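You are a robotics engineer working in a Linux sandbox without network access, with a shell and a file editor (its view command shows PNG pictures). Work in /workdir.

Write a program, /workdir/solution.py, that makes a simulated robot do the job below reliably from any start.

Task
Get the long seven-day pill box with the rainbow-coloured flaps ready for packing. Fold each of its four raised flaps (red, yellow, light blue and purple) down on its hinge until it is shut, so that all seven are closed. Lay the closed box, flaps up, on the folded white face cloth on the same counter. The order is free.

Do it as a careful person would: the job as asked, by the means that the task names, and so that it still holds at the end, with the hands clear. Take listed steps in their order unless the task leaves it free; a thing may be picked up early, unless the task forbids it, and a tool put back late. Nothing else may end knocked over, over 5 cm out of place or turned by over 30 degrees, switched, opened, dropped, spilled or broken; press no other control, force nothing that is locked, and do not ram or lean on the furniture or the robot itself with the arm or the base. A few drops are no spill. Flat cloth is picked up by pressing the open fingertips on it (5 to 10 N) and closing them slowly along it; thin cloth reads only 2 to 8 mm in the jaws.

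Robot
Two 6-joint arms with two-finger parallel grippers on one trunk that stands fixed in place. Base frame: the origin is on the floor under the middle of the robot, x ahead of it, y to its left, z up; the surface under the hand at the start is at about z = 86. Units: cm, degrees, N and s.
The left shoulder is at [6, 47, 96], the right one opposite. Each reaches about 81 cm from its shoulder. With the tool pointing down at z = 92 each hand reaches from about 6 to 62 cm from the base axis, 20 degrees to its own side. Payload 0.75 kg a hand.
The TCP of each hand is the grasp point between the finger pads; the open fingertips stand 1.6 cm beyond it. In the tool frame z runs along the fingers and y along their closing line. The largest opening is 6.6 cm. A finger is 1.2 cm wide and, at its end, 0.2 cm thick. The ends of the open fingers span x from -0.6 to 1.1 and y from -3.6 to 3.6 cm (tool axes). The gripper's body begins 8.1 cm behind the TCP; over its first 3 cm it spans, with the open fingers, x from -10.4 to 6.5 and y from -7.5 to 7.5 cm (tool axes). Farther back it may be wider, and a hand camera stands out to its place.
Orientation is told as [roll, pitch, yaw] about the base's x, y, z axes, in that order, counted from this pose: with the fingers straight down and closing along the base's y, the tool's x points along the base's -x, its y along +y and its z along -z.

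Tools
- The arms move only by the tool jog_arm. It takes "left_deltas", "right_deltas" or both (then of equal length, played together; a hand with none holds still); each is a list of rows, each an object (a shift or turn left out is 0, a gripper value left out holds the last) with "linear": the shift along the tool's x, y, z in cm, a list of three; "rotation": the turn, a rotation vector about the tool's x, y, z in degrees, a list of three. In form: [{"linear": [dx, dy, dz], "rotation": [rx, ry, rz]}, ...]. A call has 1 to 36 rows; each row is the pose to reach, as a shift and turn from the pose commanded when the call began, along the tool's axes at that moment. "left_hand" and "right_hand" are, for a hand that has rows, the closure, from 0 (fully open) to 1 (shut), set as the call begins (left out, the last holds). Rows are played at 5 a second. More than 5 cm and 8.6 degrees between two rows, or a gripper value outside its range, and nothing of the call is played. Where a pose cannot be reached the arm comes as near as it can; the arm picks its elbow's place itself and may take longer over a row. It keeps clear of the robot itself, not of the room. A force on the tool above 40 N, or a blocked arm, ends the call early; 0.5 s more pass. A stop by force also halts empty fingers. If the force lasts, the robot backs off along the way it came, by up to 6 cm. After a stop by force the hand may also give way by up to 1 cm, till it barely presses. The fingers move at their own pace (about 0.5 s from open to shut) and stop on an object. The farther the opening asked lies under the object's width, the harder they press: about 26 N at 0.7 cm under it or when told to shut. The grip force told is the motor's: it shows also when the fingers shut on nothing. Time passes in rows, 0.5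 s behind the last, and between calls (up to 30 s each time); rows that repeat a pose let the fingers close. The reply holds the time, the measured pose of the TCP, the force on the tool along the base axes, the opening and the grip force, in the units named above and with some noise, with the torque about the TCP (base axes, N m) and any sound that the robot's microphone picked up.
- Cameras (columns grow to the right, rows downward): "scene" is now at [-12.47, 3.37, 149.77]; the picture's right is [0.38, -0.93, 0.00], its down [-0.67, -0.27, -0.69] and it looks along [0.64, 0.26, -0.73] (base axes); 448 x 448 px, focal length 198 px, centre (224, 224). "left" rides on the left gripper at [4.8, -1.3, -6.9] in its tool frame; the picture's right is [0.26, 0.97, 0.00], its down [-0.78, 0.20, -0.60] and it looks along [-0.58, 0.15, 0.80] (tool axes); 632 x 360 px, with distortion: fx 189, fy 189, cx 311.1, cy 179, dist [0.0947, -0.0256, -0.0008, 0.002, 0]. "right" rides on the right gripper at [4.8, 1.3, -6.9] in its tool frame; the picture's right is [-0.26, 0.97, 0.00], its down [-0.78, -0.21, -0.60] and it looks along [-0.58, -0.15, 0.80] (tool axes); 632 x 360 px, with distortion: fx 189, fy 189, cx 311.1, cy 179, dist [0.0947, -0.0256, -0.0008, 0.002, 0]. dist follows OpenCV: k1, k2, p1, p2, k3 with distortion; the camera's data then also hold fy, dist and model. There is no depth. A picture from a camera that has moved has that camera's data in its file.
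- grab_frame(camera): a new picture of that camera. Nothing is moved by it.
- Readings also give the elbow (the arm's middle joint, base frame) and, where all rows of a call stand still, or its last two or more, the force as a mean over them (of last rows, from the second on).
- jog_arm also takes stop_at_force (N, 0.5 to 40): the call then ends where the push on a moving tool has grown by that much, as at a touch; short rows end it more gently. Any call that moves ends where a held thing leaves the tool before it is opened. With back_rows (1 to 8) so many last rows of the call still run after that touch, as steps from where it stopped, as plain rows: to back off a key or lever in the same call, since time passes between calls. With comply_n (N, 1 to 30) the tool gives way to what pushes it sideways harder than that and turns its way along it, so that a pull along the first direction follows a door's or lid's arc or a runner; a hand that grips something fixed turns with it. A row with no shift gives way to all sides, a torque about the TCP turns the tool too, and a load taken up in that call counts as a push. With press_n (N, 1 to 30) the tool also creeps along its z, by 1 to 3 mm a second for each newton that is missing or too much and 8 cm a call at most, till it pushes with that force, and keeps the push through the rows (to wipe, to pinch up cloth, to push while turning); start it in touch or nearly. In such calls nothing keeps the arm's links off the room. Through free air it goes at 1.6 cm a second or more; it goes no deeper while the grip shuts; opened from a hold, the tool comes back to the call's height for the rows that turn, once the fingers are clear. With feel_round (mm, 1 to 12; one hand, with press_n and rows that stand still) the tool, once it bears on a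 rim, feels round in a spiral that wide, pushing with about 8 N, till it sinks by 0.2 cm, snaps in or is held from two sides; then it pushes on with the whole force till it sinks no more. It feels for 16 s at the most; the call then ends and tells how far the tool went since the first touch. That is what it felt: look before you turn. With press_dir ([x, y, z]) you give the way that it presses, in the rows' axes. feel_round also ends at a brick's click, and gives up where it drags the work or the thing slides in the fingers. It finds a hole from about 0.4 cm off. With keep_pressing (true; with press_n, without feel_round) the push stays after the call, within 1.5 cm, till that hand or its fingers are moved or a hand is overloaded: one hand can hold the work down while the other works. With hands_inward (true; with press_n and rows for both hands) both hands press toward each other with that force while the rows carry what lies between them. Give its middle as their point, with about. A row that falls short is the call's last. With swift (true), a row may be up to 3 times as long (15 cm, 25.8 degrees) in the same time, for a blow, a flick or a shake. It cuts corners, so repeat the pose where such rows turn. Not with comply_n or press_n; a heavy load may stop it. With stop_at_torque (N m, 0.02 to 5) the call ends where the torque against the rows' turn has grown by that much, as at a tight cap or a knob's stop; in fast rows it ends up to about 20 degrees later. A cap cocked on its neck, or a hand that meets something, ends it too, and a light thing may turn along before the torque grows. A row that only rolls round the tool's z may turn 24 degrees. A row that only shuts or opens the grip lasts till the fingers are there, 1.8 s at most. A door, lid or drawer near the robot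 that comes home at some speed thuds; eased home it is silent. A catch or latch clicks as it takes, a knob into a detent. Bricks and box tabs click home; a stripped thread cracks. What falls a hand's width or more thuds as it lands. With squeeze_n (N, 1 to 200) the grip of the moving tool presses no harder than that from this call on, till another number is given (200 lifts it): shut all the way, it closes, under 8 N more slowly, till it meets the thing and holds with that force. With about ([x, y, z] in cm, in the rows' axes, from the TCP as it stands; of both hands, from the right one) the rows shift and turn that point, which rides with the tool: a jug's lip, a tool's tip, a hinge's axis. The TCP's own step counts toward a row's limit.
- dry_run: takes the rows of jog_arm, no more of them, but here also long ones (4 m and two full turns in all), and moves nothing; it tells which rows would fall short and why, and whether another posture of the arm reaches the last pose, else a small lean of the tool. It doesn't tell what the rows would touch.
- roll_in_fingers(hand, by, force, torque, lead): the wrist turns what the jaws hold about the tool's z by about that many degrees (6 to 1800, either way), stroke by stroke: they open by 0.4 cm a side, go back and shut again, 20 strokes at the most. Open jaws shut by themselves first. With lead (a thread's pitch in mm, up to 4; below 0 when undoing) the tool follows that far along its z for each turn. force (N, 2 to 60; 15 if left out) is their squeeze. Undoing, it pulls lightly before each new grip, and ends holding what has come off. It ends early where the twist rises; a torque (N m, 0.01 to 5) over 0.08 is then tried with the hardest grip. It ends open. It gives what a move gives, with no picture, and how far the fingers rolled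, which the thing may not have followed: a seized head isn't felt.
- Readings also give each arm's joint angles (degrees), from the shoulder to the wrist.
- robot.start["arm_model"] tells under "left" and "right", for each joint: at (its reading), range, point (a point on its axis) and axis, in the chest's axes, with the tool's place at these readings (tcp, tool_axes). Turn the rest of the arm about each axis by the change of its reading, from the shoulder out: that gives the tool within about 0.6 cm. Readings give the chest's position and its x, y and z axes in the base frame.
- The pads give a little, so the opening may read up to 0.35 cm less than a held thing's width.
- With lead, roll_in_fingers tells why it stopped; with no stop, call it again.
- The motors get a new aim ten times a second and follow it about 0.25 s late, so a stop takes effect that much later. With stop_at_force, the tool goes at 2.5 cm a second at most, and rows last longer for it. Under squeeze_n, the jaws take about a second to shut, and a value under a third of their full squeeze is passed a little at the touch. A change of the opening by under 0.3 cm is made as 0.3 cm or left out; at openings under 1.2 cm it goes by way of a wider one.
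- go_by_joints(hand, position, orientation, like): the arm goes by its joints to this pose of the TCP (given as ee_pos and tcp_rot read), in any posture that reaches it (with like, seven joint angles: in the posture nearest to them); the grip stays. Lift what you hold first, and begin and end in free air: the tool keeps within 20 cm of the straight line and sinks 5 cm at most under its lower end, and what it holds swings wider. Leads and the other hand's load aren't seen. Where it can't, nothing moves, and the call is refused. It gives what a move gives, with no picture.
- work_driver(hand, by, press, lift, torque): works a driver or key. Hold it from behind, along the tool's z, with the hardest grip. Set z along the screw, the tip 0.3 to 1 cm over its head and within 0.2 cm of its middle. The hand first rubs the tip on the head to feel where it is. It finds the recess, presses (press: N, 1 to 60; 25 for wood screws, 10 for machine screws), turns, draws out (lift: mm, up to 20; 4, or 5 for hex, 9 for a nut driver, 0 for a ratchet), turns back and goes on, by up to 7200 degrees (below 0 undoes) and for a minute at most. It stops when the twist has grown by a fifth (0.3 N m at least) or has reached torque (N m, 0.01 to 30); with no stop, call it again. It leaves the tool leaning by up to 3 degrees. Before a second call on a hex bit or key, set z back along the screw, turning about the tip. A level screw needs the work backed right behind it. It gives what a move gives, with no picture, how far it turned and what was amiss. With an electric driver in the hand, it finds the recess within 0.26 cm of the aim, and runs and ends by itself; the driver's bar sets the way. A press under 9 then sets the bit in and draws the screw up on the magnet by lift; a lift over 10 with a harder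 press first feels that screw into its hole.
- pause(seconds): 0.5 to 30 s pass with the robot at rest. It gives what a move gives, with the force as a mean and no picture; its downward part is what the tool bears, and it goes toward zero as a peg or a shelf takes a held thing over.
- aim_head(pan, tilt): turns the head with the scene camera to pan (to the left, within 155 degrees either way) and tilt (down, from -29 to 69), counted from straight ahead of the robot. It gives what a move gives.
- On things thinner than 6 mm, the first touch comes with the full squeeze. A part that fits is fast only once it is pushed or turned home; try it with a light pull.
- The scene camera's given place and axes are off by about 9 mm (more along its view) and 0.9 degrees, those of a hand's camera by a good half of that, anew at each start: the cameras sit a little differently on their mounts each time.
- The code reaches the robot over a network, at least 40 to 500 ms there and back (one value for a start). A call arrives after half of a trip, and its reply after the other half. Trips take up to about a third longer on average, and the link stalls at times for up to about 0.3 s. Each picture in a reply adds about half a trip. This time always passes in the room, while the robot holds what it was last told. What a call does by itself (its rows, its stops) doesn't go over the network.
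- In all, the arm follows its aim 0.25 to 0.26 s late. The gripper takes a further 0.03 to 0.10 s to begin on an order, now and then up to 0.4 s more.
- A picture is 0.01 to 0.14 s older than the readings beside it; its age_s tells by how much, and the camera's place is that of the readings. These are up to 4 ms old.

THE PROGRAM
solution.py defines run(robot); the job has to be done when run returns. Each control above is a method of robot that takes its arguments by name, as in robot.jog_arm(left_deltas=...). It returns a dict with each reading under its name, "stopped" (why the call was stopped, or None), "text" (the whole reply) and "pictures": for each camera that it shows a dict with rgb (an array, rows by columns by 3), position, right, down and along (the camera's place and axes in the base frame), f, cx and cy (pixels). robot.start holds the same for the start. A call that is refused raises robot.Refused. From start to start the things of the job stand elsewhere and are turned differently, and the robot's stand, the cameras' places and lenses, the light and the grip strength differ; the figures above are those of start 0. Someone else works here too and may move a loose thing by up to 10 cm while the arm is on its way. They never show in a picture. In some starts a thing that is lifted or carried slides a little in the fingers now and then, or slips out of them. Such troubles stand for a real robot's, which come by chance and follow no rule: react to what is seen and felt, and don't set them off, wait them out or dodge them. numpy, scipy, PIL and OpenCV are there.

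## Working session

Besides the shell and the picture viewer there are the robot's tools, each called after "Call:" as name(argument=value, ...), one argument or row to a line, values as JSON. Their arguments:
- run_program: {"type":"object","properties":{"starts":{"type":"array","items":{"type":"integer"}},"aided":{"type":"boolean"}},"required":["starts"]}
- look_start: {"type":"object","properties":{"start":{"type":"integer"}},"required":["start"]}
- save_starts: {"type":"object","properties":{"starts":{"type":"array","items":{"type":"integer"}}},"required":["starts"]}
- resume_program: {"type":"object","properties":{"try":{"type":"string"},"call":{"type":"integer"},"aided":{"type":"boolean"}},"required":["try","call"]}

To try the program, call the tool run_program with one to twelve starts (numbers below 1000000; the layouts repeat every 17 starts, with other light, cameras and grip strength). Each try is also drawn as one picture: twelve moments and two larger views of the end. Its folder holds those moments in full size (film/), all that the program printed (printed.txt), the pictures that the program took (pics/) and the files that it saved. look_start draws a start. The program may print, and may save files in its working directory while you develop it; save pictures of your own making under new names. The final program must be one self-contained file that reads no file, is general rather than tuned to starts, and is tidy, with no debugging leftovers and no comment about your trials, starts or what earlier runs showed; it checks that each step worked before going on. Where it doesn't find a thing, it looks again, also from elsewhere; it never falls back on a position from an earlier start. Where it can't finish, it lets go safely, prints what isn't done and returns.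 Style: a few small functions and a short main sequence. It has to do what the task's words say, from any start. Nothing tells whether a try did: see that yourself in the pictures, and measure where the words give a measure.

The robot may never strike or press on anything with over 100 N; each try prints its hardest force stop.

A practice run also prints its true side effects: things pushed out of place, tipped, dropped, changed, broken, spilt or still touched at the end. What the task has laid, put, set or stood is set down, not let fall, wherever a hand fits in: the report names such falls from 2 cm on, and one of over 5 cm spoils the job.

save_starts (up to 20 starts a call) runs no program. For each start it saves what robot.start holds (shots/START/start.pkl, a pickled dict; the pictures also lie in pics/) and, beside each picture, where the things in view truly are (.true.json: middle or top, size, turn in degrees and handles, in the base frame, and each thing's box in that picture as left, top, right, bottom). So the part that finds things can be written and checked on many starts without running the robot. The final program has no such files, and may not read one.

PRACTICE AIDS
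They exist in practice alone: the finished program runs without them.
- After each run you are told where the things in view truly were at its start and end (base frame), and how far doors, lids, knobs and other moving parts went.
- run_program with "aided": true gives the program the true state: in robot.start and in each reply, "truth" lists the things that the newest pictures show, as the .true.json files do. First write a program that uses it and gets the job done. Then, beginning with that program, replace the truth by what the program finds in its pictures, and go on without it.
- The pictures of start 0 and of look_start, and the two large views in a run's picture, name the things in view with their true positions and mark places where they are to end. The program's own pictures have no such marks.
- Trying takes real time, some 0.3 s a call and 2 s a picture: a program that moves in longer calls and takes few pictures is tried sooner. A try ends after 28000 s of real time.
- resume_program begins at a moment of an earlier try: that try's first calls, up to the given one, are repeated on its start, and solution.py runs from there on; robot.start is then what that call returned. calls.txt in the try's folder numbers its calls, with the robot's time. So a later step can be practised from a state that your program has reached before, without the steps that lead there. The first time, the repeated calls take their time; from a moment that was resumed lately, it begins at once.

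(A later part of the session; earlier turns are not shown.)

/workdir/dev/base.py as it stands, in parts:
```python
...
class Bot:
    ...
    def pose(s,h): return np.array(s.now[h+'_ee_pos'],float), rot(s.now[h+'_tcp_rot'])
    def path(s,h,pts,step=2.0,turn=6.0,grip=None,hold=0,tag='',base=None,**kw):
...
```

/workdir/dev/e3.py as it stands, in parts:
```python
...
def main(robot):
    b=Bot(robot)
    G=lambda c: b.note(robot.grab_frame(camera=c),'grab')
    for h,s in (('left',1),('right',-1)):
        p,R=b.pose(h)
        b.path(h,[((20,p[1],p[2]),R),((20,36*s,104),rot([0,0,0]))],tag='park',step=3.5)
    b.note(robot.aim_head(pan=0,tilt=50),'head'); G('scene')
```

View /tmp/a.png

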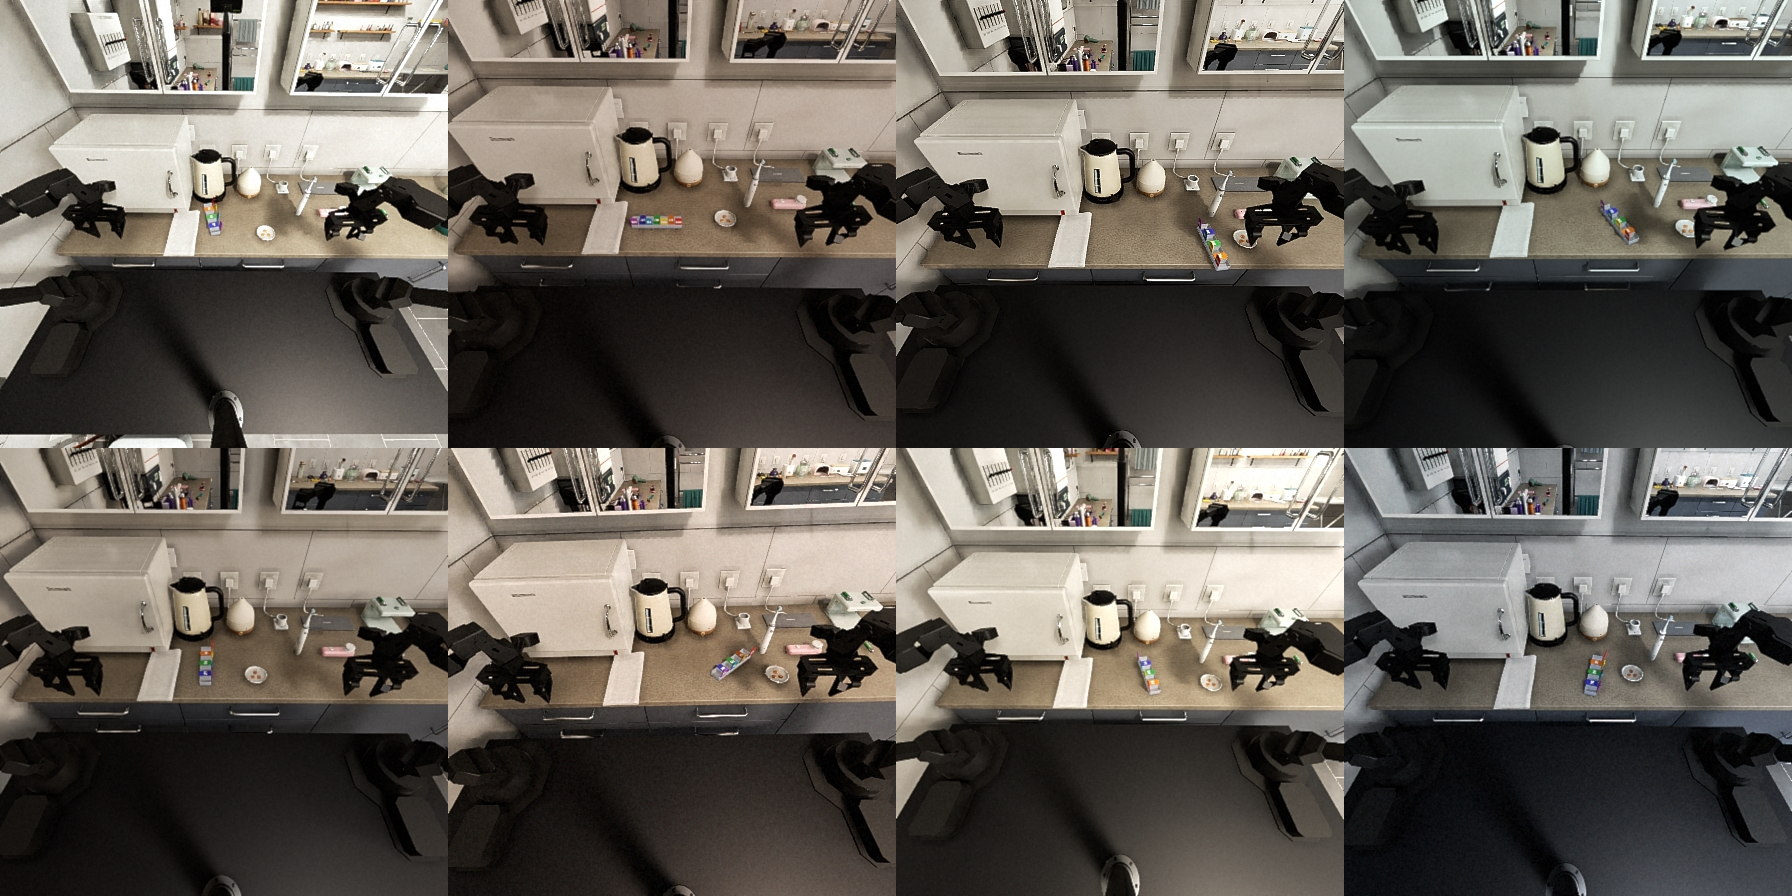

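View /tmp/b.png

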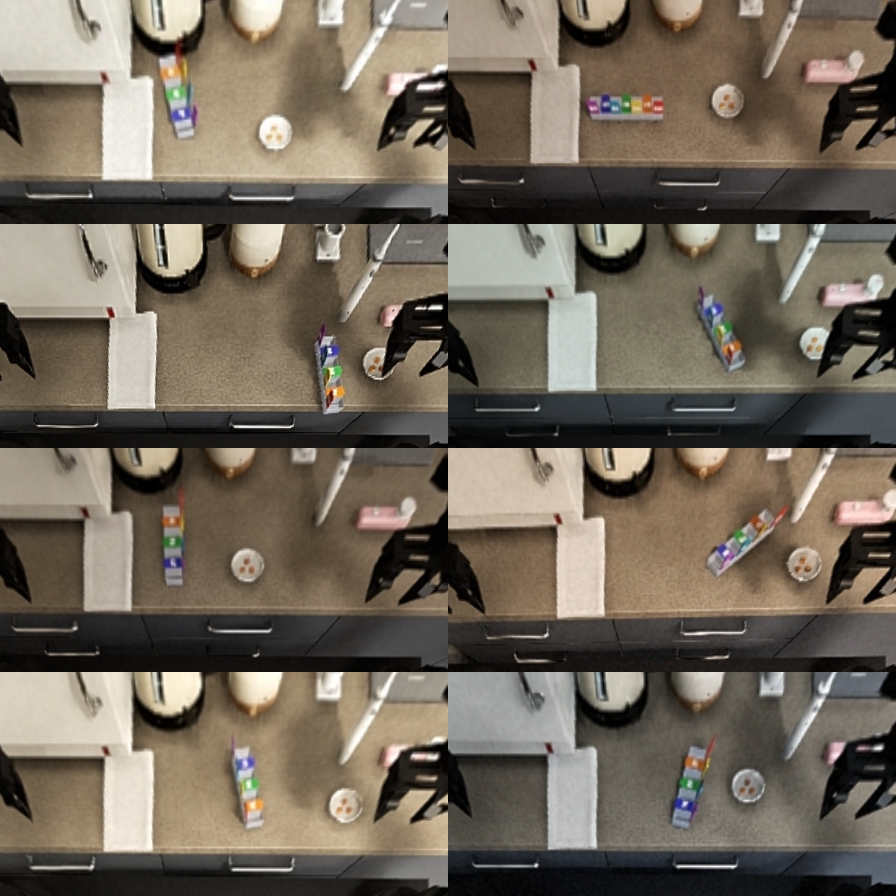

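```bash
cd /workdir && cat > dev/p1.py <<'EOF'
"""Shuts the flaps of the seven-day pill box and lays the box on the folded face cloth.

Lengths are in cm and angles in degrees. A pose is [x, y, z, roll, pitch, yaw] of a hand's fingertips.
The box's own x runs from the red flap to the purple one, and its hinges are on its +y side.
"""
import itertools
from collections import namedtuple

import cv2
import numpy as np
from scipy.optimize import least_squares
from scipy.spatial.transform import Rotation

COUNTER = 86.0
CLOTH_HALF, CLOTH_THICKNESS = np.array([12.0, 6.0]), 1.0
BOX_HALF, BOX_TOP = np.array([9.2, 2.1]), 2.55
FLAP_X = 2.6 * np.arange(-3, 4)
HINGE = np.array([0.0, 2.1, 2.3])
FLAP_PARTS = [[(-1.2, 1.2), (-4.2, 0.05), (0.0, 0.25)], [(-0.7, 0.7), (-4.56, -4.1), (0.04, 0.2)]]
FLAP_COLOURS = {  # lowest hue, highest hue, least saturation
    'red': (-18, 15, 0.42), 'orange': (15, 45, 0.52), 'yellow': (45, 80, 0.48), 'green': (95, 165, 0.33),
    'light blue': (178, 218, 0.36), 'dark blue': (222, 265, 0.35), 'purple': (268, 338, 0.33)}
SHUT = 10.0

TIP = np.array([0.4, 0.0, 1.4])
FINGER_OUTLINE = np.array([[1.37, 4.2, -0.73], [0.89, 3.3, 1.32], [-0.05, 3.3, 1.32], [-0.72, 3.46, -0.73]])

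CELL = 0.5
GRID = np.stack(np.meshgrid(np.arange(10, 66, CELL), np.arange(-62, 52, CELL), [0.0], indexing='ij'), -1)[:, :, 0]

Place = namedtuple('Place', 'centre yaw')  # the middle of a thing's underside, and the heading of its long axis


# Geometry

def turn(roll, pitch, yaw):
    return Rotation.from_euler('xyz', [roll, pitch, yaw], degrees=True).as_matrix()


def tool_axes(pose):
    return turn(*pose[3:]) * [-1, 1, -1]


def wrap(angle, period=360):
    return (angle + period / 2) % period - period / 2


def lattice(*values):
    return np.array(list(itertools.product(*values)))


def point_of(place, local):
    return place.centre + np.asarray(local) @ turn(0, 0, place.yaw).T


def seen_from(place, point):
    return (point - place.centre) @ turn(0, 0, place.yaw)


# Seeing

class View:
    """A picture and its camera."""

    def __init__(self, picture, shift=0.0):
        self.rgb, self.f = picture['rgb'], picture['f']
        self.origin = np.array(picture['position'], float) + shift
        self.axes = np.array([picture['right'], picture['down'], picture['along']], float).T
        self.lens = np.array([[self.f, 0, picture['cx']], [0, picture.get('fy', self.f), picture['cy']], [0, 0, 1.0]])
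        self.dist = np.array(picture.get('dist', np.zeros(5)), float)

    def rays(self, points):
        local = (points - self.origin) @ self.axes
        return local[..., :2] / np.maximum(local[..., 2:], 0.3)

    def pixels(self, points):
        rays = self.rays(points)
        r2 = np.minimum((rays ** 2).sum(-1, keepdims=True), 3.5)
        bent = rays * (1 + self.dist[0] * r2 + self.dist[1] * r2 ** 2)
        return (bent * self.lens.diagonal()[:2] + self.lens[:2, 2] - 0.5).astype(np.float32)

    def rays_of(self, pixels):
        if not len(pixels):
            return np.zeros((0, 2))
        return cv2.undistortPoints(pixels.reshape(-1, 1, 2) + 0.5, self.lens, self.dist).reshape(-1, 2)

    def plan(self, image, height):
        """The image as seen from straight above, for things at that height."""
        return cv2.remap(image.astype(np.float32), self.pixels(GRID + [0, 0, height]), None, cv2.INTER_LINEAR)


def patch_mean(plan, yaw, centre, half):
    """For a thing at each cell of the plan, turned by yaw: the mean over a rectangle given in its own axes."""
    cells = np.stack(np.mgrid[-32:33, -32:33], -1) * CELL @ turn(0, 0, yaw)[:2, :2]
    kernel = np.clip((half - np.abs(cells - centre)) / CELL + 0.5, 0, 1).prod(-1)
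    return cv2.filter2D(plan, -1, (kernel / kernel.sum()).astype(np.float32), borderType=cv2.BORDER_CONSTANT)


def best_place(score_at, yaws, height):
    """The best score over all cells and headings, and where it is."""
    coarse = max(yaws, key=lambda yaw: score_at(yaw).max())
    score, yaw = max(((score_at(yaw), yaw) for yaw in coarse + np.arange(-4, 5, 2)), key=lambda s: s[0].max())
    return score.max(), Place(GRID.reshape(-1, 3)[score.argmax()] + [0, 0, height], yaw)


def flap_masks(view):
    smooth = cv2.GaussianBlur(view.rgb.astype(np.float32) / 255, (0, 0), 0.6)
    hue, saturation, value = cv2.split(cv2.cvtColor(smooth, cv2.COLOR_RGB2HSV))
    hue = (hue + 20) % 360 - 20
    hue = np.where((hue > 15) & (hue < 60), hue + 12 * (1 - value), hue)  # yellow turns orange in the shade
    return [(hue >= low) & (hue < high) & (saturation > least) & (saturation * value > 0.11)
            for low, high, least in FLAP_COLOURS.values()]


def find_box(view, height):
    """The place of the rainbow row of flaps, or None."""
    plans = [view.plan(mask, height + BOX_TOP) for mask in flap_masks(view)]

    def score_at(yaw):
        shares = [patch_mean(plan, yaw, [x, 0], [1.2, 2.2]).clip(0) for plan, x in zip(plans, FLAP_X)]
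        return np.tensordot([0.3, 1, 0.3, 1, 0.3, 1, 0.3], np.sqrt(shares), 1)

    score, box = best_place(score_at, range(-180, 180, 10), height)
    DEBUG['box'] = score
    return box if score > 1.3 else None


def counter_colour(view):
    """The picture's colours over that of the counter, as logarithms."""
    light = np.log(cv2.GaussianBlur(view.rgb.astype(np.float32), (0, 0), 0.7) + 4)
    middle = (np.abs(GRID[..., :2] - [38, -10]) < [10, 25]).all(-1)
    return light - np.median(view.plan(light, COUNTER)[middle], axis=0)


def find_cloth(view):
    """The place of a rectangle of the cloth's size that is whiter than what lies round it, or None."""
    white = view.plan(np.clip(counter_colour(view)[..., 2] / 0.5, 0, 1), COUNTER + CLOTH_THICKNESS / 2)

    def score_at(yaw):
        steps = []
        for outward, half in (([1, 0], [0.75, 5.5]), ([0, 1], [11.5, 0.75])):
            for side in np.array([outward, np.negative(outward)]):
                inner, outer = (patch_mean(white, yaw, side * (CLOTH_HALF + out), half) for out in (-0.75, 0.75))
                steps.append(inner - outer)
        return (steps[0] + steps[1]) / 2 + 2 * np.minimum(steps[2], steps[3])

    score, cloth = best_place(score_at, range(-90, 90, 6), COUNTER + CLOTH_THICKNESS)
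    DEBUG['cloth'] = score
    return cloth if score > 0.9 else None


def find_work_spot(view, box):
    """Bare counter near its front edge, between the arms, where the box fits pointing away from the robot."""
    colour = view.plan(counter_colour(view), COUNTER)
    other = (np.ptp(colour, axis=-1) > 0.13) | (colour.mean(-1) > 0.4) | (colour.mean(-1) < -0.7)
    own = [(np.abs(seen_from(box, view.origin + (GRID + [0, 0, COUNTER] - view.origin) * k)[..., :2]) < BOX_HALF + 1.8)
           .all(-1) for k in (1, 0.95, 0.9)]
    other &= ~np.any(own, axis=0)
    DEBUG['other'] = other
    cost = 100 * patch_mean(other.astype(np.float32), 0, [0, 0], BOX_HALF + [2.5, 3.0])
    cost += 0.5 * np.abs(GRID[..., 0] - 30) + 0.15 * (GRID[..., 1] + 1.5) ** 2
    return Place(GRID.reshape(-1, 3)[cost.argmin()] + [0, 0, COUNTER], 0.0)


def camera_error(view, pose):
    """How well the open fingers' outline is found, and the hand camera's shift (tool axes) that puts it there."""
    light = np.log(np.clip(cv2.GaussianBlur(view.rgb.max(2).astype(np.float32), (0, 0), 1.0), 15, 120))
    best = np.zeros(3)
    for step, gap in ((0.2, 3.0), (0.04, 1.5)):
        shifts = best + step * lattice(*[range(-9, 10)] * 3)
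        score = 0
        for side, part in itertools.product((-1, 1), np.linspace(0.05, 0.95, 10)):
            line = view.pixels(pose[:3] + (FINGER_OUTLINE * [1, side, 1] - TIP - shifts[:, None]) @ tool_axes(pose).T)
            along = np.diff(line, axis=1)
            across = side * gap * along[..., ::-1] * [-1, 1] / np.linalg.norm(along, axis=2, keepdims=True)
            outer, inner = (cv2.remap(light, np.float32(line[:, :-1] + part * along + aside), None, cv2.INTER_LINEAR)
                            for aside in (across, -across))
            score = score + np.tanh(outer - inner).mean(1) / 20
        best = shifts[score.argmax()]
    return score.max(), best


def flap_outlines(view):
    """For each flap, the rays to the rim of its colour, but for where the fingers or the picture's edge cut it."""
    hidden = cv2.dilate(np.uint8(view.rgb.max(2) < 30), np.ones((7, 7), np.uint8)) > 0
    hidden[:2] = hidden[-2:] = hidden[:, :2] = hidden[:, -2:] = True
    outlines = []
    for mask in flap_masks(view):
        rims = cv2.findContours(np.uint8(mask), cv2.RETR_EXTERNAL, cv2.CHAIN_APPROX_NONE)[0]
        pixels = np.concatenate([np.zeros((0, 2), int)] + [rim[::2, 0] for rim in rims if len(rim) > 16])
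        outlines.append(view.rays_of(pixels[~hidden[pixels[:, 1], pixels[:, 0]]]))
    return outlines


def outside(points, corners):
    """How far points lie outside the convex hull of corners; below zero inside."""
    hull = corners[cv2.convexHull(np.float32(corners), returnPoints=False)[:, 0]]
    normals = (np.roll(hull, -1, 0) - hull)[:, ::-1] * [1, -1]
    normals /= np.linalg.norm(normals, axis=1, keepdims=True) + 1e-9
    return (points @ normals.T - (hull * normals).sum(1)).max(1)


def fit_box(view, tips, box):
    """Fits the flaps' shapes to a hand picture. Gives the box's place and the flaps' angles (nan where unseen).

    The unknowns are the place (4), the hand's unread tilt about its fingertips (2) and the angles (7).
    """
    outlines = flap_outlines(view)

    def misfit(x, flap, angle, rays):
        parts = [HINGE + [FLAP_X[flap], 0, 0] + lattice(*part) @ turn(-angle, 0, 0).T for part in FLAP_PARTS]
        parts = [tips + (point_of(Place(x[:3], x[3]), part) - tips) @ turn(x[4], x[5], 0).T for part in parts]
        return view.f * np.min([outside(rays, view.rays(part)) for part in parts], 0) + 0.8

    def best_angles(x, blur, step):
        return np.array([max(range(0, 126, step), key=lambda a: (1 / (1 + (misfit(x, i, a, rays) / blur) ** 2)).sum())
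                         for i, rays in enumerate(outlines)], float)

    def residuals(x, near, angles, blur):
        errors = np.concatenate([misfit(x, i, x[6 + i], rays) for i, rays in enumerate(near)]) * 1.5 / blur
        stiffness = np.where(angles == 0, 3.0, 0.1)
        return np.r_[np.sign(errors) * np.sqrt(np.log1p(errors ** 2)) * blur / 1.5,
                     2 * (x[2] - box.centre[2]), 0.5 * x[4:6], stiffness * (x[6:] - angles)]

    x = np.r_[box.centre, box.yaw, np.zeros(9)]
    for blur in (10.0, 4.0, 1.5):
        angles = best_angles(x, blur, 5)
        angles[angles <= 15] = 0
        x[6:] = angles
        near = [rays[np.abs(misfit(x, i, angles[i], rays)) < 3 * blur] for i, rays in enumerate(outlines)]
        x = least_squares(residuals, x, x_scale=[1] * 3 + [5] * 3 + [20] * 7, max_nfev=12, args=(near, angles, blur)).x
    angles = best_angles(x, 1.5, 2)
    support = np.array([(np.abs(misfit(x, i, angles[i], rays)) < 1.5).sum() for i, rays in enumerate(outlines)])
    DEBUG['fit'] = (x, support, [len(o) for o in outlines], angles)
    return Place(x[:3], x[3]), np.where(support >= 20, angles, np.nan)

DEBUG = {}
EOF
cat > dev/t7.py <<'EOF'
import sys,pickle,time,json; sys.path.insert(0,'/workdir/dev')
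from p1 import *
np.set_printoptions(precision=1,suppress=True,linewidth=200)
ims=[]
for s in (1,6,7,9,11,12,15,16):
    L=pickle.load(open(f'runs/004_start{s}/log.pkl','rb'))
    r=L[-1][1]; v=View(r['pictures']['scene']); T={t['name']:t for t in r['truth']}
    t0=time.time(); b=find_box(v,COUNTER); t1=time.time(); c=find_cloth(v); t2=time.time(); w=find_work_spot(v,b)
    eb=b.centre[:2]-T['pill box']['centre'][:2]; ec=c.centre[:2]-T['face cloth']['centre'][:2]
    print(s,'box %.2f'%DEBUG['box'],eb,wrap(b.yaw-T['pill box']['yaw']),'cloth %.2f'%DEBUG['cloth'],ec,c.yaw,'rel',ec-eb,'spot',w.centre[:2]-eb,'rel cloth',w.centre[:2]-eb-T['face cloth']['centre'][:2],'%.1f %.1f'%(t1-t0,t2-t1))
    im=v.plan(v.rgb,COUNTER).astype(np.uint8); im2=im.copy(); im2[DEBUG['other']]=(255,0,255)
    ims.append(np.hstack([im[::-1,::-1],im2[::-1,::-1]]))
cv2.imwrite('/tmp/b.png',cv2.resize(np.vstack([np.hstack(ims[i:i+2]) for i in (0,2,4,6)])[...,::-1],None,fx=1.5,fy=1.5))
EOF
python3 dev/t7.py
```

```text
1 box 2.13 [ 1.2 -0.8] -2.0 cloth 1.76 [ 0.5 -0.1] 0 rel [-0.7  0.7] spot [33.3 -0.7] rel cloth [ -1.7 -19.3] 0.4 0.4
6 box 2.93 [-0.3  0.5] 0.0 cloth 2.17 [-0.5 -0.1] -2 rel [-0.2 -0.6] spot [38.8 -2. ] rel cloth [ -1.2 -25.6] 0.4 0.4
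7 box 2.36 [-0.6 -0.3] -1.0 cloth 2.22 [-1.  -1.6] -2 rel [-0.4 -1.3] spot [34.1 -1.2] rel cloth [ -0.9 -19.8] 0.4 0.4
9 box 2.19 [-0.6  1.3] 1.0 cloth 2.04 [-1.5  0.4] -2 rel [-0.9 -0.9] spot [38.6 -2.8] rel cloth [ -1.4 -21.4] 0.4 0.4
11 box 2.38 [-0.7 -0.2] -4.0 cloth 2.02 [-0.5 -0.6] -2 rel [ 0.2 -0.4] spot [39.7 -1.3] rel cloth [ -0.3 -24.9] 0.4 0.4
12 box 1.85 [ 0.5 -0.1] -7.0 cloth 2.12 [-2.  -1.6] 0 rel [-2.5 -1.5] spot [37.5 -1.4] rel cloth [ -2.5 -20. ] 0.4 0.4
15 box 1.90 [ 0.5 -0.6] 1.0 cloth 2.01 [ 0.5 -0.6] -2 rel [ 0. -0.] spot [34.5 -0.9] rel cloth [ -0.5 -19.5] 0.4 0.4
16 box 2.48 [1.1 0.3] 0.0 cloth 1.93 [1.5 0.4] 0 rel [0.4 0.1] spot [34.4 -1.8] rel cloth [ -0.6 -20.4] 0.4 0.4
```

View /tmp/b.png

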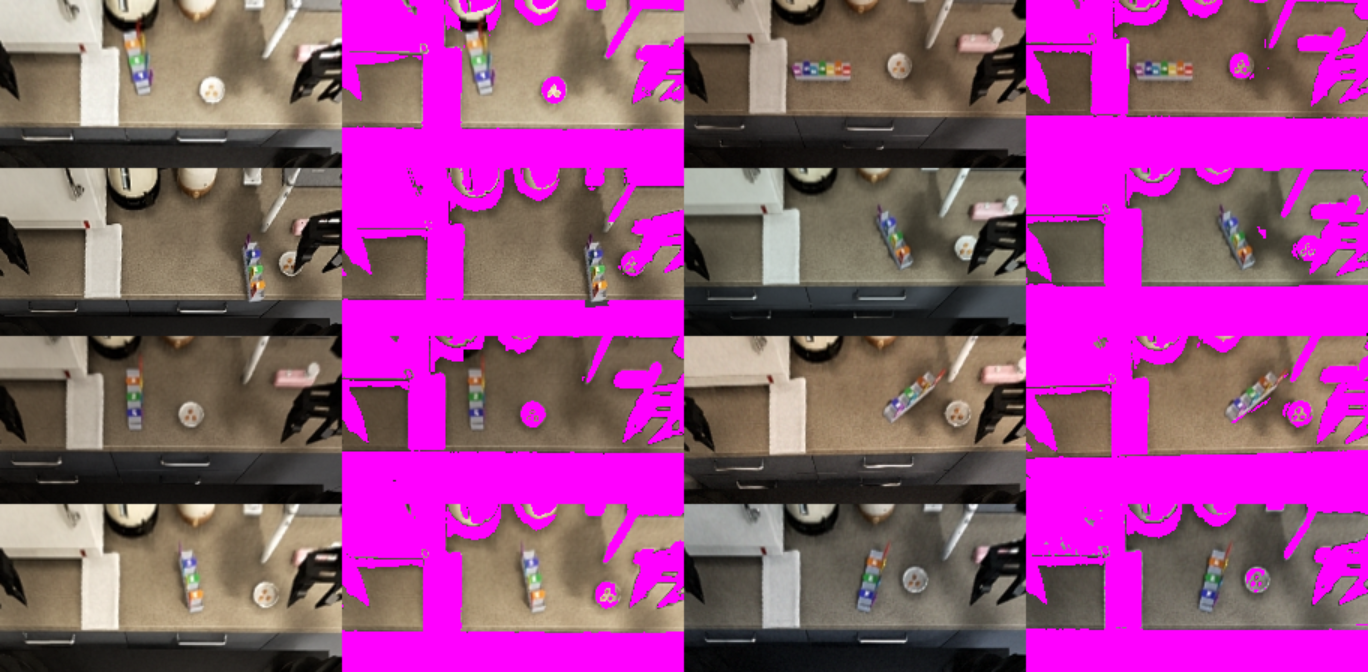

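```bash
cd /workdir && cat > dev/t8.py <<'EOF'
import sys,pickle,time,json; sys.path.insert(0,'/workdir/dev')
from p1 import *
np.set_printoptions(precision=2,suppress=True,linewidth=220)
def pose_of(r,h):
    p=np.r_[r[h+'_ee_pos'],r[h+'_tcp_rot']]; p[:3]+=tool_axes(p)@TIP; return p
for run in ['002_start4','003_start3']:
    L=pickle.load(open(f'runs/{run}/log.pkl','rb'))
    T={}; last=None
    sc,shift=camera_error(View(L[0][1]['pictures']['right']),pose_of(L[0][1],'right')); print(run,sc,shift)
    for tag,r in L:
        for t in r.get('truth',[]): T[t['name']]=t
        if 'right_ee_pos' in r: last=r; lt=tag
        if tag=='grab' and 'right' in r['pictures']:
            p=pose_of(last,'right'); v=View(r['pictures']['right'],tool_axes(p)@shift)
            box=T['pill box']; c=np.array(box['centre'])-[0,0,1.1]
            b=find_box(v,COUNTER)
            cal=camera_error(View(r['pictures']['right']),p) if last['right_width']>6.4 else ''
            if b is None: print(lt,'none',DEBUG['box']); continue
            t=time.time(); f,a=fit_box(v,p[:3],b)
            x,sup,n,ang=DEBUG['fit']
            print(lt,'tip',seen_from(Place(c,box['yaw']),p[:3]).round(1),'s%.1f'%DEBUG['box'],'err',f.centre-c,'%.1f'%wrap(f.yaw-box['yaw']),x[4:6].round(1),a,sup,'%.1fs'%(time.time()-t))
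            print('        true',[t['now'] for k,t in T.items() if 'lid of' in k],cal)
EOF
python3 dev/t8.py
```

```text
002_start4 0.77651656 [ 0.16 -0.24  0.04]
view tip [ 1.4 -3.1 12.8] s2.7 err [ 0.1   0.56 -0.13] 4.1 [-2.6 -3.8] [ nan   0. 100.   0. 100.   0. 100.] [16 58 30 60 42 54 46] 0.5s
        true [100.0, 100.0, 100.0, 100.0, -0.0, -0.0, -0.0] (np.float32(0.7984549), array([ 0.12, -0.24,  0.04]))
view2 tip [ 0.2 -0.6  9.9] s2.8 err [ 0.03  0.14 -0.17] 4.9 [-1.5 -4.2] [102.   0.  98.   0.  nan   0.  98.] [66 77 30 75  4 68 36] 0.5s
        true [100.0, 100.0, 100.0, 100.0, -0.0, -0.0, -0.0] 
behind tip [7.6 4.6 5.8] s1.6 err [ 0.64 -0.22  0.8 ] 9.0 [-8.6 -2.5] [nan nan nan  0. 80.  0. 58.] [ 0  0 17 24 21 39 32] 0.6s
        true [100.0, 100.0, 100.0, 100.0, -0.0, -0.0, -0.0] 
push1 tip [7.8 1.7 4.6] s2.5 err [-0.5   0.15 -0.14] 5.5 [-2.5 -2.9] [ nan   0. 100.   0. 100.   0.  56.] [  0  43 101 119 112 136  45] 0.6s
        true [100.0, 100.0, 100.0, 56.7, -0.0, -0.0, -0.0] 
push2 tip [ 7.7 -1.1  3.1] s2.4 err [-0.43  0.44 -0.21] 5.4 [-1.9 -2.8] [ nan   0. 100.   0.  98.   0.   8.] [  0  85 109 155  55  76  39] 0.6s
        true [100.0, 100.0, 100.0, 9.6, -0.0, -0.0, -0.0] 
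up tip [ 8.1 -1.4  7.7] s3.0 err [-0.31  0.36 -0.16] 4.8 [-2.3 -3.3] [102.   0. 100.   0.  98.   0.   0.] [ 56 110 104 108  57  84  55] 0.5s
        true [100.0, 100.0, 100.0, -0.0, -0.0, -0.0, -0.0] 
behind tip [2.6 4.6 6.5] s2.7 err [-0.2  -0.16 -0.13] 4.3 [-3. -4.] [100.  20. 100.   0. 100.   0.   0.] [ 75  38  53  80  65 121 122] 0.6s
        true [100.0, 100.0, 100.0, -0.0, -0.0, -0.0, -0.0] 
push1 tip [2.7 1.8 5. ] s3.0 err [-0.12  0.04 -0.19] 4.8 [-2.5 -3.8] [102.   0. 102.   0.  nan   0.   0.] [ 95  89  88 134  18 103 102] 0.5s
        true [100.0, 100.0, 65.0, -0.0, -0.0, -0.0, -0.0] 
push2 tip [ 2.9 -1.2  2.7] s2.6 err [-0.05  0.27 -0.24] 4.8 [-2.2 -3.4] [100.   0. 100.   0.   0.   0.   0.] [ 80 168  66  85  46  44  53] 0.5s
        true [100.0, 100.0, -0.0, -0.0, -0.0, -0.0, -0.0] 
up tip [ 3.1 -1.4  7.5] s3.0 err [-0.06  0.35 -0.23] 4.4 [-1.9 -3.7] [100.   0. 102.   0.   0.   0.   0.] [110  96  52  90  57  46  51] 0.5s
        true [100.0, 100.0, -0.0, -0.0, -0.0, -0.0, -0.0] 
003_start3 0.77075875 [-1.12 -0.08  0.72]
over tip [-0.2  0.2 12.2] s2.6 err [-0.12  0.69  0.23] -0.6 [ 1.2 -1.8] [ nan   2. 100.   0.  98.   0.  98.] [ 0 57 62 78 42 59 34] 0.5s
        true [100.0, 100.0, 100.0, 100.0, -0.0, -0.0, -0.0] (np.float32(0.8082774), array([-1.24, -0.04,  0.8 ]))
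hover+ tip [-0.5  0.8  7.9] s2.6 err [-0.08  0.7   0.22] -0.5 [ 1.1 -1.6] [ nan   0. 100.   0.  98.   0.  98.] [ 0 74 71 94 44 68 20] 0.5s
        true [100.0, 100.0, 100.0, 100.0, -0.0, -0.0, -0.0] (np.float32(0.8314461), array([-1.12, -0.12,  0.84]))
low+ tip [-0.5  0.8  3.6] s2.5 err [-0.09  0.71  0.25] -0.4 [ 0.5 -1.5] [ nan   0. 100.   0. 100.   0. 100.] [  0 104  56 110  52  84  42] 0.5s
        true [100.0, 100.0, 100.0, 100.0, -0.0, -0.0, -0.0] (np.float32(0.8364675), array([-1.12, -0.16,  0.76]))
shift+ tip [-0.4 -0.1  3.6] s2.5 err [-0.1   0.67  0.19] -0.6 [ 1.1 -1.5] [ nan   0. 100.   0. 100.   0. 100.] [  0  93 143 121  45  86  43] 0.5s
        true [100.0, 100.0, 100.0, 100.0, -0.0, -0.0, -0.0] (np.float32(0.64128345), array([-1.16, -0.16,  0.88]))
down+ tip [-0.5  0.1  0.7] s2.4 err [-0.12  0.67  0.21] -0.5 [ 0.7 -1.6] [ nan   0. 100.   0. 100.   0. 100.] [  0 134 177  98  85  85  71] 0.5s
        true [100.0, 100.0, 100.0, 100.0, -0.0, -0.0, -0.0] (np.float32(0.2785675), array([-0.36,  1.48, -0.92]))
grip tip [-0.4 -0.6  0.6] s2.2 err [-0.09  0.64  0.21] -0.8 [ 0.6 -1.4] [ nan   0.  84.   0.  66.   0. 100.] [  0 124  84  42  53  59  77] 0.6s
        true [100.0, 83.8, 64.1, 100.0, -0.0, -0.0, -0.0] 
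lift+ tip [-0.3 -0.6  0.6] s2.0 err [-1.16  1.41 -2.12] 4.6 [ 8.  16.5] [nan nan  0.  4. nan nan 94.] [ 0 11 22 34 17 19 61] 0.5s
        true [100.0, -0.0, 64.1, 100.0, -0.0, -0.0, -0.0] 
carry+ tip [-0.3 -0.8  0.6] s2.2 err [-2.52  1.56 -2.58] -0.5 [2.  8.6] [ nan   0.  nan   8.  70.   0. 114.] [ 0 55  7 24 28 62 24] 0.6s
        true [100.0, -0.0, 64.1, 100.0, -0.0, -0.0, -0.0] 
lower+ tip [-0.3 -0.8  0.6] s2.4 err [-0.32  0.85  0.13] -0.8 [ 2.5 -0.9] [ nan   0.   0.   0.  66.   0. 100.] [  0 125 215  32  63  42  95] 0.5s
        true [100.0, -0.0, 64.1, 100.0, -0.0, -0.0, -0.0] 
open tip [-0.4 -0.7  0.7] s2.3 err [-0.3   0.75  0.19] -0.5 [ 0.9 -1. ] [ nan   0.   0.   0.  64.   0. 100.] [  0 121 196  88  82  41  95] 0.5s
        true [100.0, -0.0, 64.1, 100.0, 0.0, -0.0, -0.0] (np.float32(0.8092037), array([-1.12, -0.12,  0.72]))
up+ tip [-0.2 -0.6  9.3] s2.7 err [-0.34  0.85  0.22] -0.5 [ 1.3 -2. ] [ nan   0.   2.   0.  64.   0. 100.] [  0  55 102  90  57  47  25] 0.5s
        true [100.0, -0.0, 64.1, 100.0, 0.0, -0.0, -0.0] (np.float32(0.7147516), array([-1.12, -0.12,  0.72]))
```

```bash
cd /workdir && python3 - <<'EOF'
s=open('dev/p1.py').read()
s=s.replace("\nDEBUG = {}\n","")
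s=s.replace("""SHUT = 10.0
""","""SHUT = 10.0
""").replace("""FINGER_OUTLINE =""","""WRIST = np.array([0.0, 0.0, -20.0])
HAND_CORNERS = np.array([[-10.4, 3, -9], [-10.4, -3, -9], [6.5, 3, -8], [6.5, -3, -8],
                         [3.5, 7.5, -9], [3.5, -7.5, -9], [-3.5, 7.5, -9], [-3.5, -7.5, -9]])
FINGER_OUTLINE =""").replace("""CELL = 0.5
""","""REACH = 58.5
SQUEEZE = 14
CLEAR_X, TRAVEL_Z = 20.0, COUNTER + 16
HOVER, GRIP_HEIGHT, LIFT = 9.5, 0.8, 4.0
ROUNDS = 12

CELL = 0.5
""").replace("""heading of its long axis
""","""heading of its long axis
Grip = namedtuple('Grip', 'yaw lean offset')  # the hand's yaw on the box, its lean and its way from the middle


class Setback(Exception):
    \"\"\"A step did not work: the hands draw back and the counter is looked over again.\"\"\"
""").replace("coarse + np.arange(-4, 5, 2)","coarse + np.arange(-5, 6)")
s=s.replace("""    return Place(x[:3], x[3]), np.where(support >= 20, angles, np.nan)
""","""    return support.sum(), Place(x[:3], x[3]), np.where(support >= 20, angles, np.nan)
""").replace("Gives the box's place and the flaps' angles (nan where unseen).","Gives the support, the box's place and the angles (nan: unseen).")
s=s.replace("""def point_of(""","""def raised(pose, height):
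    return pose + [0, 0, height, 0, 0, 0]


def point_of(""").replace("""# Seeing
""","""def alike(place, other, distance, angle):
    \"\"\"Whether two places of a long thing agree, whichever way round it lies.\"\"\"
    return np.hypot(*(place.centre - other.centre)[:2]) < distance and abs(wrap(place.yaw - other.yaw, 180)) < angle


def lies_on(box, cloth):
    corners = point_of(box, lattice(*np.outer(BOX_HALF, [-1, 1]), [0]))
    return (np.abs(seen_from(cloth, corners)[:, :2]) < CLOTH_HALF).all()


# Seeing
""")
s+='''

# Moving

class Arm:
    """One arm, with the pose last commanded and its newest readings."""

    def __init__(self, robot, side):
        self.robot, self.side, self.readings = robot, side, robot.start
        self.sign = 1 if side == 'left' else -1
        self.aim = self.pose(0)
        self.calibration = camera_error(View(robot.start['pictures'][side]), self.aim)

    def pose(self, near_yaw=None):
        pose = np.r_[self.readings[self.side + '_ee_pos'], self.readings[self.side + '_tcp_rot']].astype(float)
        pose[:3] += tool_axes(pose) @ TIP
        near_yaw = self.aim[5] if near_yaw is None else near_yaw
        pose[5] = near_yaw + wrap(pose[5] - near_yaw)
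        return pose

    def width(self):
        return self.readings[self.side + '_width']

    def holds_box(self):
        return 3.6 < self.width() < 5.2

    def strain(self, pose):
        """How far a pose lies beyond the arm's reach or its wrist's turn; 0 where it is within them."""
        wrist = pose[:3] + tool_axes(pose) @ (WRIST - TIP) - [6, 47 * self.sign, 96]
        twist = abs(pose[5] - np.degrees(np.arctan2(wrist[1], wrist[0])))
        return max(0, np.linalg.norm(wrist) - REACH) + max(0, twist - 160) / 5

    def row(self, pose):
        start, end = tool_axes(self.aim), tool_axes(pose)
        return {'linear': (start.T @ (pose[:3] - self.aim[:3] - (end - start) @ TIP)).tolist(),
                'rotation': Rotation.from_matrix(start.T @ end).as_rotvec(degrees=True).tolist()}

    def move(self, *poses, step=2.5, closure=None):
        """Goes straight from pose to pose."""
        path = [self.aim]
        for pose in poses:
            change = np.abs(pose - path[-1])
            path += list(np.linspace(path[-1], pose, int(max(np.linalg.norm(change[:3]) / step, change[3:].sum() / 7)) + 2)[1:])
        options = {} if closure is None else {self.side + '_hand': closure, 'squeeze_n': SQUEEZE}
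        for first in range(1, len(path), 24):
            part = path[first:first + 24]
            self.readings = self.robot.jog_arm(**{self.side + '_deltas': [self.row(pose) for pose in part]}, **options)
            self.aim = part[-1]
            if self.readings['stopped'] or np.linalg.norm((self.pose() - self.aim)[:3]) > 4:
                self.aim = self.pose()
                raise Setback(f"the {self.side} arm did not get there ({self.readings['stopped'] or 'it fell short'})")

    def settle(self, pose, step=1.5):
        """Goes to a pose and makes up for what the soft joints leave. Gives the distance that remains."""
        self.move(pose, step=step)
        for _ in range(2):
            error = (pose - self.pose()) * [1, 1, 1, 0, 0, 0]
            if np.linalg.norm(error) > 0.3:
                self.move(pose + np.clip(self.aim - pose + error, -1.2, 1.2))
        return np.linalg.norm((pose - self.pose())[:3])

    def set_fingers(self, closure):
        self.move(*[self.aim] * 6, closure=closure)

    def go_over(self, pose):
        """Goes to a pose over the counter. From afar it turns the hand first and comes in from the front."""
        if self.strain(pose) > 1.5:
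            raise Setback(f'the box is out of reach of the {self.side} arm')
        self.move(*([self.gate(pose)] if self.aim[0] <= CLEAR_X else []), pose, step=3.0)

    def gate(self, pose):
        return np.r_[CLEAR_X, self.sign * max(self.sign * pose[1], 8), TRAVEL_Z, 0, 0, pose[5]]

    def park(self, aside):
        """Rises, draws back to the counter's front and goes out of the scene camera's way."""
        parked = np.array([CLEAR_X, self.sign * aside, TRAVEL_Z, 0, 0, 0])
        if not np.allclose(self.aim, parked):
            clear = raised(self.aim, max(0, COUNTER + HOVER - self.aim[2]))
            self.move(clear, self.gate(clear), parked, step=3.5)

    def look(self):
        """A picture of the hand camera, whose place is trued up by the open fingers that it shows."""
        picture = self.robot.grab_frame(camera=self.side)['pictures'][self.side]
        if self.width() > 6.4:
            self.calibration = max(self.calibration, camera_error(View(picture), self.pose()), key=lambda c: c[0])
        return View(picture, tool_axes(self.pose()) @ self.calibration[1])


# Planning

def grip_pose(box, grip, height, aside=0.0):
    """The hand across the box, leaning along it; aside is toward the hinges."""
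    along = turn(0, 0, grip.yaw) @ [grip.offset, 0, 0]
    return np.r_[point_of(box, [0, aside, height]) + along, 0, grip.lean, grip.yaw]


def lined_up(grip, place):
    return grip._replace(yaw=grip.yaw + wrap(place.yaw - grip.yaw, 180))


def plan_carry(arms, box, goal):
    """The arm and its grips at both ends that are within reach and keep the hand farthest from the things behind."""
    def cost(plan):
        arm, take, put = plan
        poses = grip_pose(box, take, HOVER), grip_pose(goal, put, HOVER)
        depth = sum((pose[:3] + (HAND_CORNERS - TIP) @ tool_axes(pose).T)[:, 0].max() for pose in poses)
        strain = sum(arm.strain(pose) for pose in poses) + arm.strain(raised(np.mean(poses, 0), LIFT - HOVER))
        return 20 * strain + depth + 0.03 * abs(take.yaw - put.yaw) + 0.8 * abs(take.offset) + 0.05 * take.lean

    halves = range(-360, 361, 180)
    return min(((arm, Grip(wrap(box.yaw, 180) + take, lean, offset), Grip(wrap(goal.yaw, 180) + put, lean, offset))
                for arm, take, put, lean, offset in itertools.product(arms, halves, halves, (0, 10, 20), (-2.6, 0, 2.6))
                if abs(take - put) <= 180), key=cost)


def fold_pose(arm, box, along, aside, height):
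    """The shut fingers at a point of the box, leaning toward the arm's own shoulder."""
    return np.r_[point_of(box, [along, aside, height]), 18 * arm.sign, 17, wrap(box.yaw, 180) - 180 * arm.sign]


# Steps

def survey(robot, arms):
    """Parks the hands and finds the box, the cloth and a spot to work at."""
    for aside, pan, tilt in ((38, 0, 50), (48, -20, 45), (48, 20, 55)):
        for arm in arms:
            arm.park(aside)
        robot.aim_head(pan=pan, tilt=tilt)
        view = View(robot.grab_frame(camera='scene')['pictures']['scene'])
        box, cloth = find_box(view, COUNTER), find_cloth(view)
        if box and cloth and (np.abs(seen_from(cloth, box.centre)[:2]) < CLOTH_HALF).all():
            box = find_box(view, cloth.centre[2])
        if box and cloth:
            NOTE('survey', box, cloth, DEBUG['box'], DEBUG['cloth'])
            return box, cloth, find_work_spot(view, box)
    raise Setback(f"the {'cloth' if box else 'pill box'} is not to be seen")


def inspect(arm, box, pose):
    """Looks at the box from a pose over it. Gives its place and the angles of its flaps."""
    arm.go_over(pose)
    view = arm.look()
    fits = [fit_box(view, arm.pose()[:3], guess) for guess in (box, find_box(view, box.centre[2])) if guess]
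    _, seen, angles = max(fits, key=lambda fit: fit[0])
    NOTE('inspect', seen, angles, [f[0] for f in fits], DEBUG['box'])
    if np.isfinite(angles).sum() < 3 or not alike(seen, box, 3.5, 15):
        raise Setback('the box is no longer where it was seen')
    return seen, angles


def pick_up(arm, box, grip):
    """Comes down round the box, wide of the raised flaps, and takes it by its long sides."""
    arm.move(grip_pose(box, grip, HOVER - 1, 0.7), grip_pose(box, grip, 4.0, 0.7), step=1.5)
    arm.settle(grip_pose(box, grip, 3.6, -0.15))
    if arm.settle(grip_pose(box, grip, GRIP_HEIGHT, -0.15)) > 0.9:
        raise Setback('the fingers did not get down beside the box')
    arm.set_fingers(1.0)
    if not arm.holds_box():
        arm.set_fingers(0.0)
        raise Setback('the grip missed the box')


def carry(arms, box, goal):
    """Carries the box low over the counter and sets it down. Gives the arm, its grip and where the box now is."""
    arm, take, put = plan_carry(arms, box, goal)
    NOTE('plan', arm.side, take, put, goal)
    seen, _ = inspect(arm, box, grip_pose(box, take, HOVER, 0.7))
    goal = Place(goal.centre + seen.centre - box.centre, goal.yaw)  # the hand sees truer than the head does
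    take = lined_up(take, seen)
    pick_up(arm, seen, take)
    start, end = grip_pose(seen, take, GRIP_HEIGHT), grip_pose(goal, put, GRIP_HEIGHT)
    lifted = raised(start, LIFT)
    over = np.r_[end[0] - 2, end[1], lifted[2], end[3:]]
    try:
        arm.move(raised(arm.aim, 1), lifted, step=1.0)
        arm.move(lifted + (over - lifted) * [0.3, 0.3, 0, 0, 0, 0], over, step=1.5)
        if not arm.holds_box():
            raise Setback('the box slipped out of the fingers')
        arm.move(np.r_[over[:2], end[2] + 1.0, end[3:]], raised(end, 0.6), step=0.8)
        arm.settle(raised(end, -0.2), step=0.5)
    except Setback:
        if arm.holds_box():
            arm.move(raised(arm.aim, start[2] - 0.5 - arm.aim[2]), step=0.8)
        raise
    finally:
        arm.set_fingers(0.0)
    arm.move(raised(end, 4), grip_pose(goal, put, HOVER), step=1.5)
    return arm, put, goal


def fold_flap(arm, box, flap):
    """Pushes a flap over from behind, along its arc, and presses it down."""
    x = FLAP_X[flap]
    box, _ = inspect(arm, box, fold_pose(arm, box, x, 6.3, HOVER))
    arm.move(fold_pose(arm, box, x, 6.3, 8.0), fold_pose(arm, box, x, 6.3, 5.0), step=1.5)
    arc = [(1.5, 5.0), (0.0, 4.3), (-0.8, 3.2), (-0.9, BOX_TOP - 1.2)]
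    arm.move(*[fold_pose(arm, box, x, *point) for point in arc], step=0.8)
    NOTE('pressed', flap, seen_from(box, arm.pose()[:3]), arm.readings[arm.side + '_wrist_force'])
    arm.move(fold_pose(arm, box, x, -0.9, 6.0), fold_pose(arm, box, x, 6.3, HOVER), step=2.0)
    return box


def fold_flaps(arms, box):
    """Shuts the flaps with the hand on the hinges' side, the nearest first, till a look shows none raised."""
    ahead = 1 if abs(wrap(box.yaw)) < 90 else -1
    arm = next(arm for arm in arms if arm.sign == ahead)
    arm.set_fingers(1.0)
    pressed = set()
    for _ in range(4):
        box, angles = inspect(arm, box, fold_pose(arm, box, 3 * ahead, 6.3, HOVER))
        left = [i for i in range(7)[::ahead] if angles[i] > SHUT or np.isnan(angles[i]) and i not in pressed]
        if not left:
            return
        for flap in left:
            box = fold_flap(arm, box, flap)
        pressed.update(left)
    raise Setback('a flap does not stay shut')


def lay_on_cloth(arms, box, cloth):
    """Lays the box along the cloth, a little toward its free near end. Tells whether the flaps are still shut."""
    goal = Place(cloth.centre - [1.5, 0, 0], cloth.yaw)
    arm, grip, box = carry(arms, box, goal)
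    _, angles = inspect(arm, box._replace(yaw=YAW), grip_pose(box, grip._replace(lean=30), HOVER + 1.5))
    return not (angles > SHUT).any()


def run(robot):
    arms = [Arm(robot, 'left'), Arm(robot, 'right')]
    shut = laid = False
    for _ in range(ROUNDS):
        try:
            box, cloth, spot = survey(robot, arms)
            laid = lies_on(box, cloth)
            if shut and laid:
                print('All seven flaps are shut and the box lies on the cloth.')
                return
            if shut and box.centre[1] > spot.centre[1] - 3.5:
                shut = lay_on_cloth(arms, box, cloth)
            elif not alike(box, spot, 3.5, 15):
                carry(arms, box, spot)
            else:
                fold_flaps(arms, box)
                shut = True
        except (Setback, robot.Refused) as why:
            print(f'Starting afresh: {why}.')
    print('Not done')
'''
open('dev/main.py','w').write(s)
EOF
```

```text
(no output)
```

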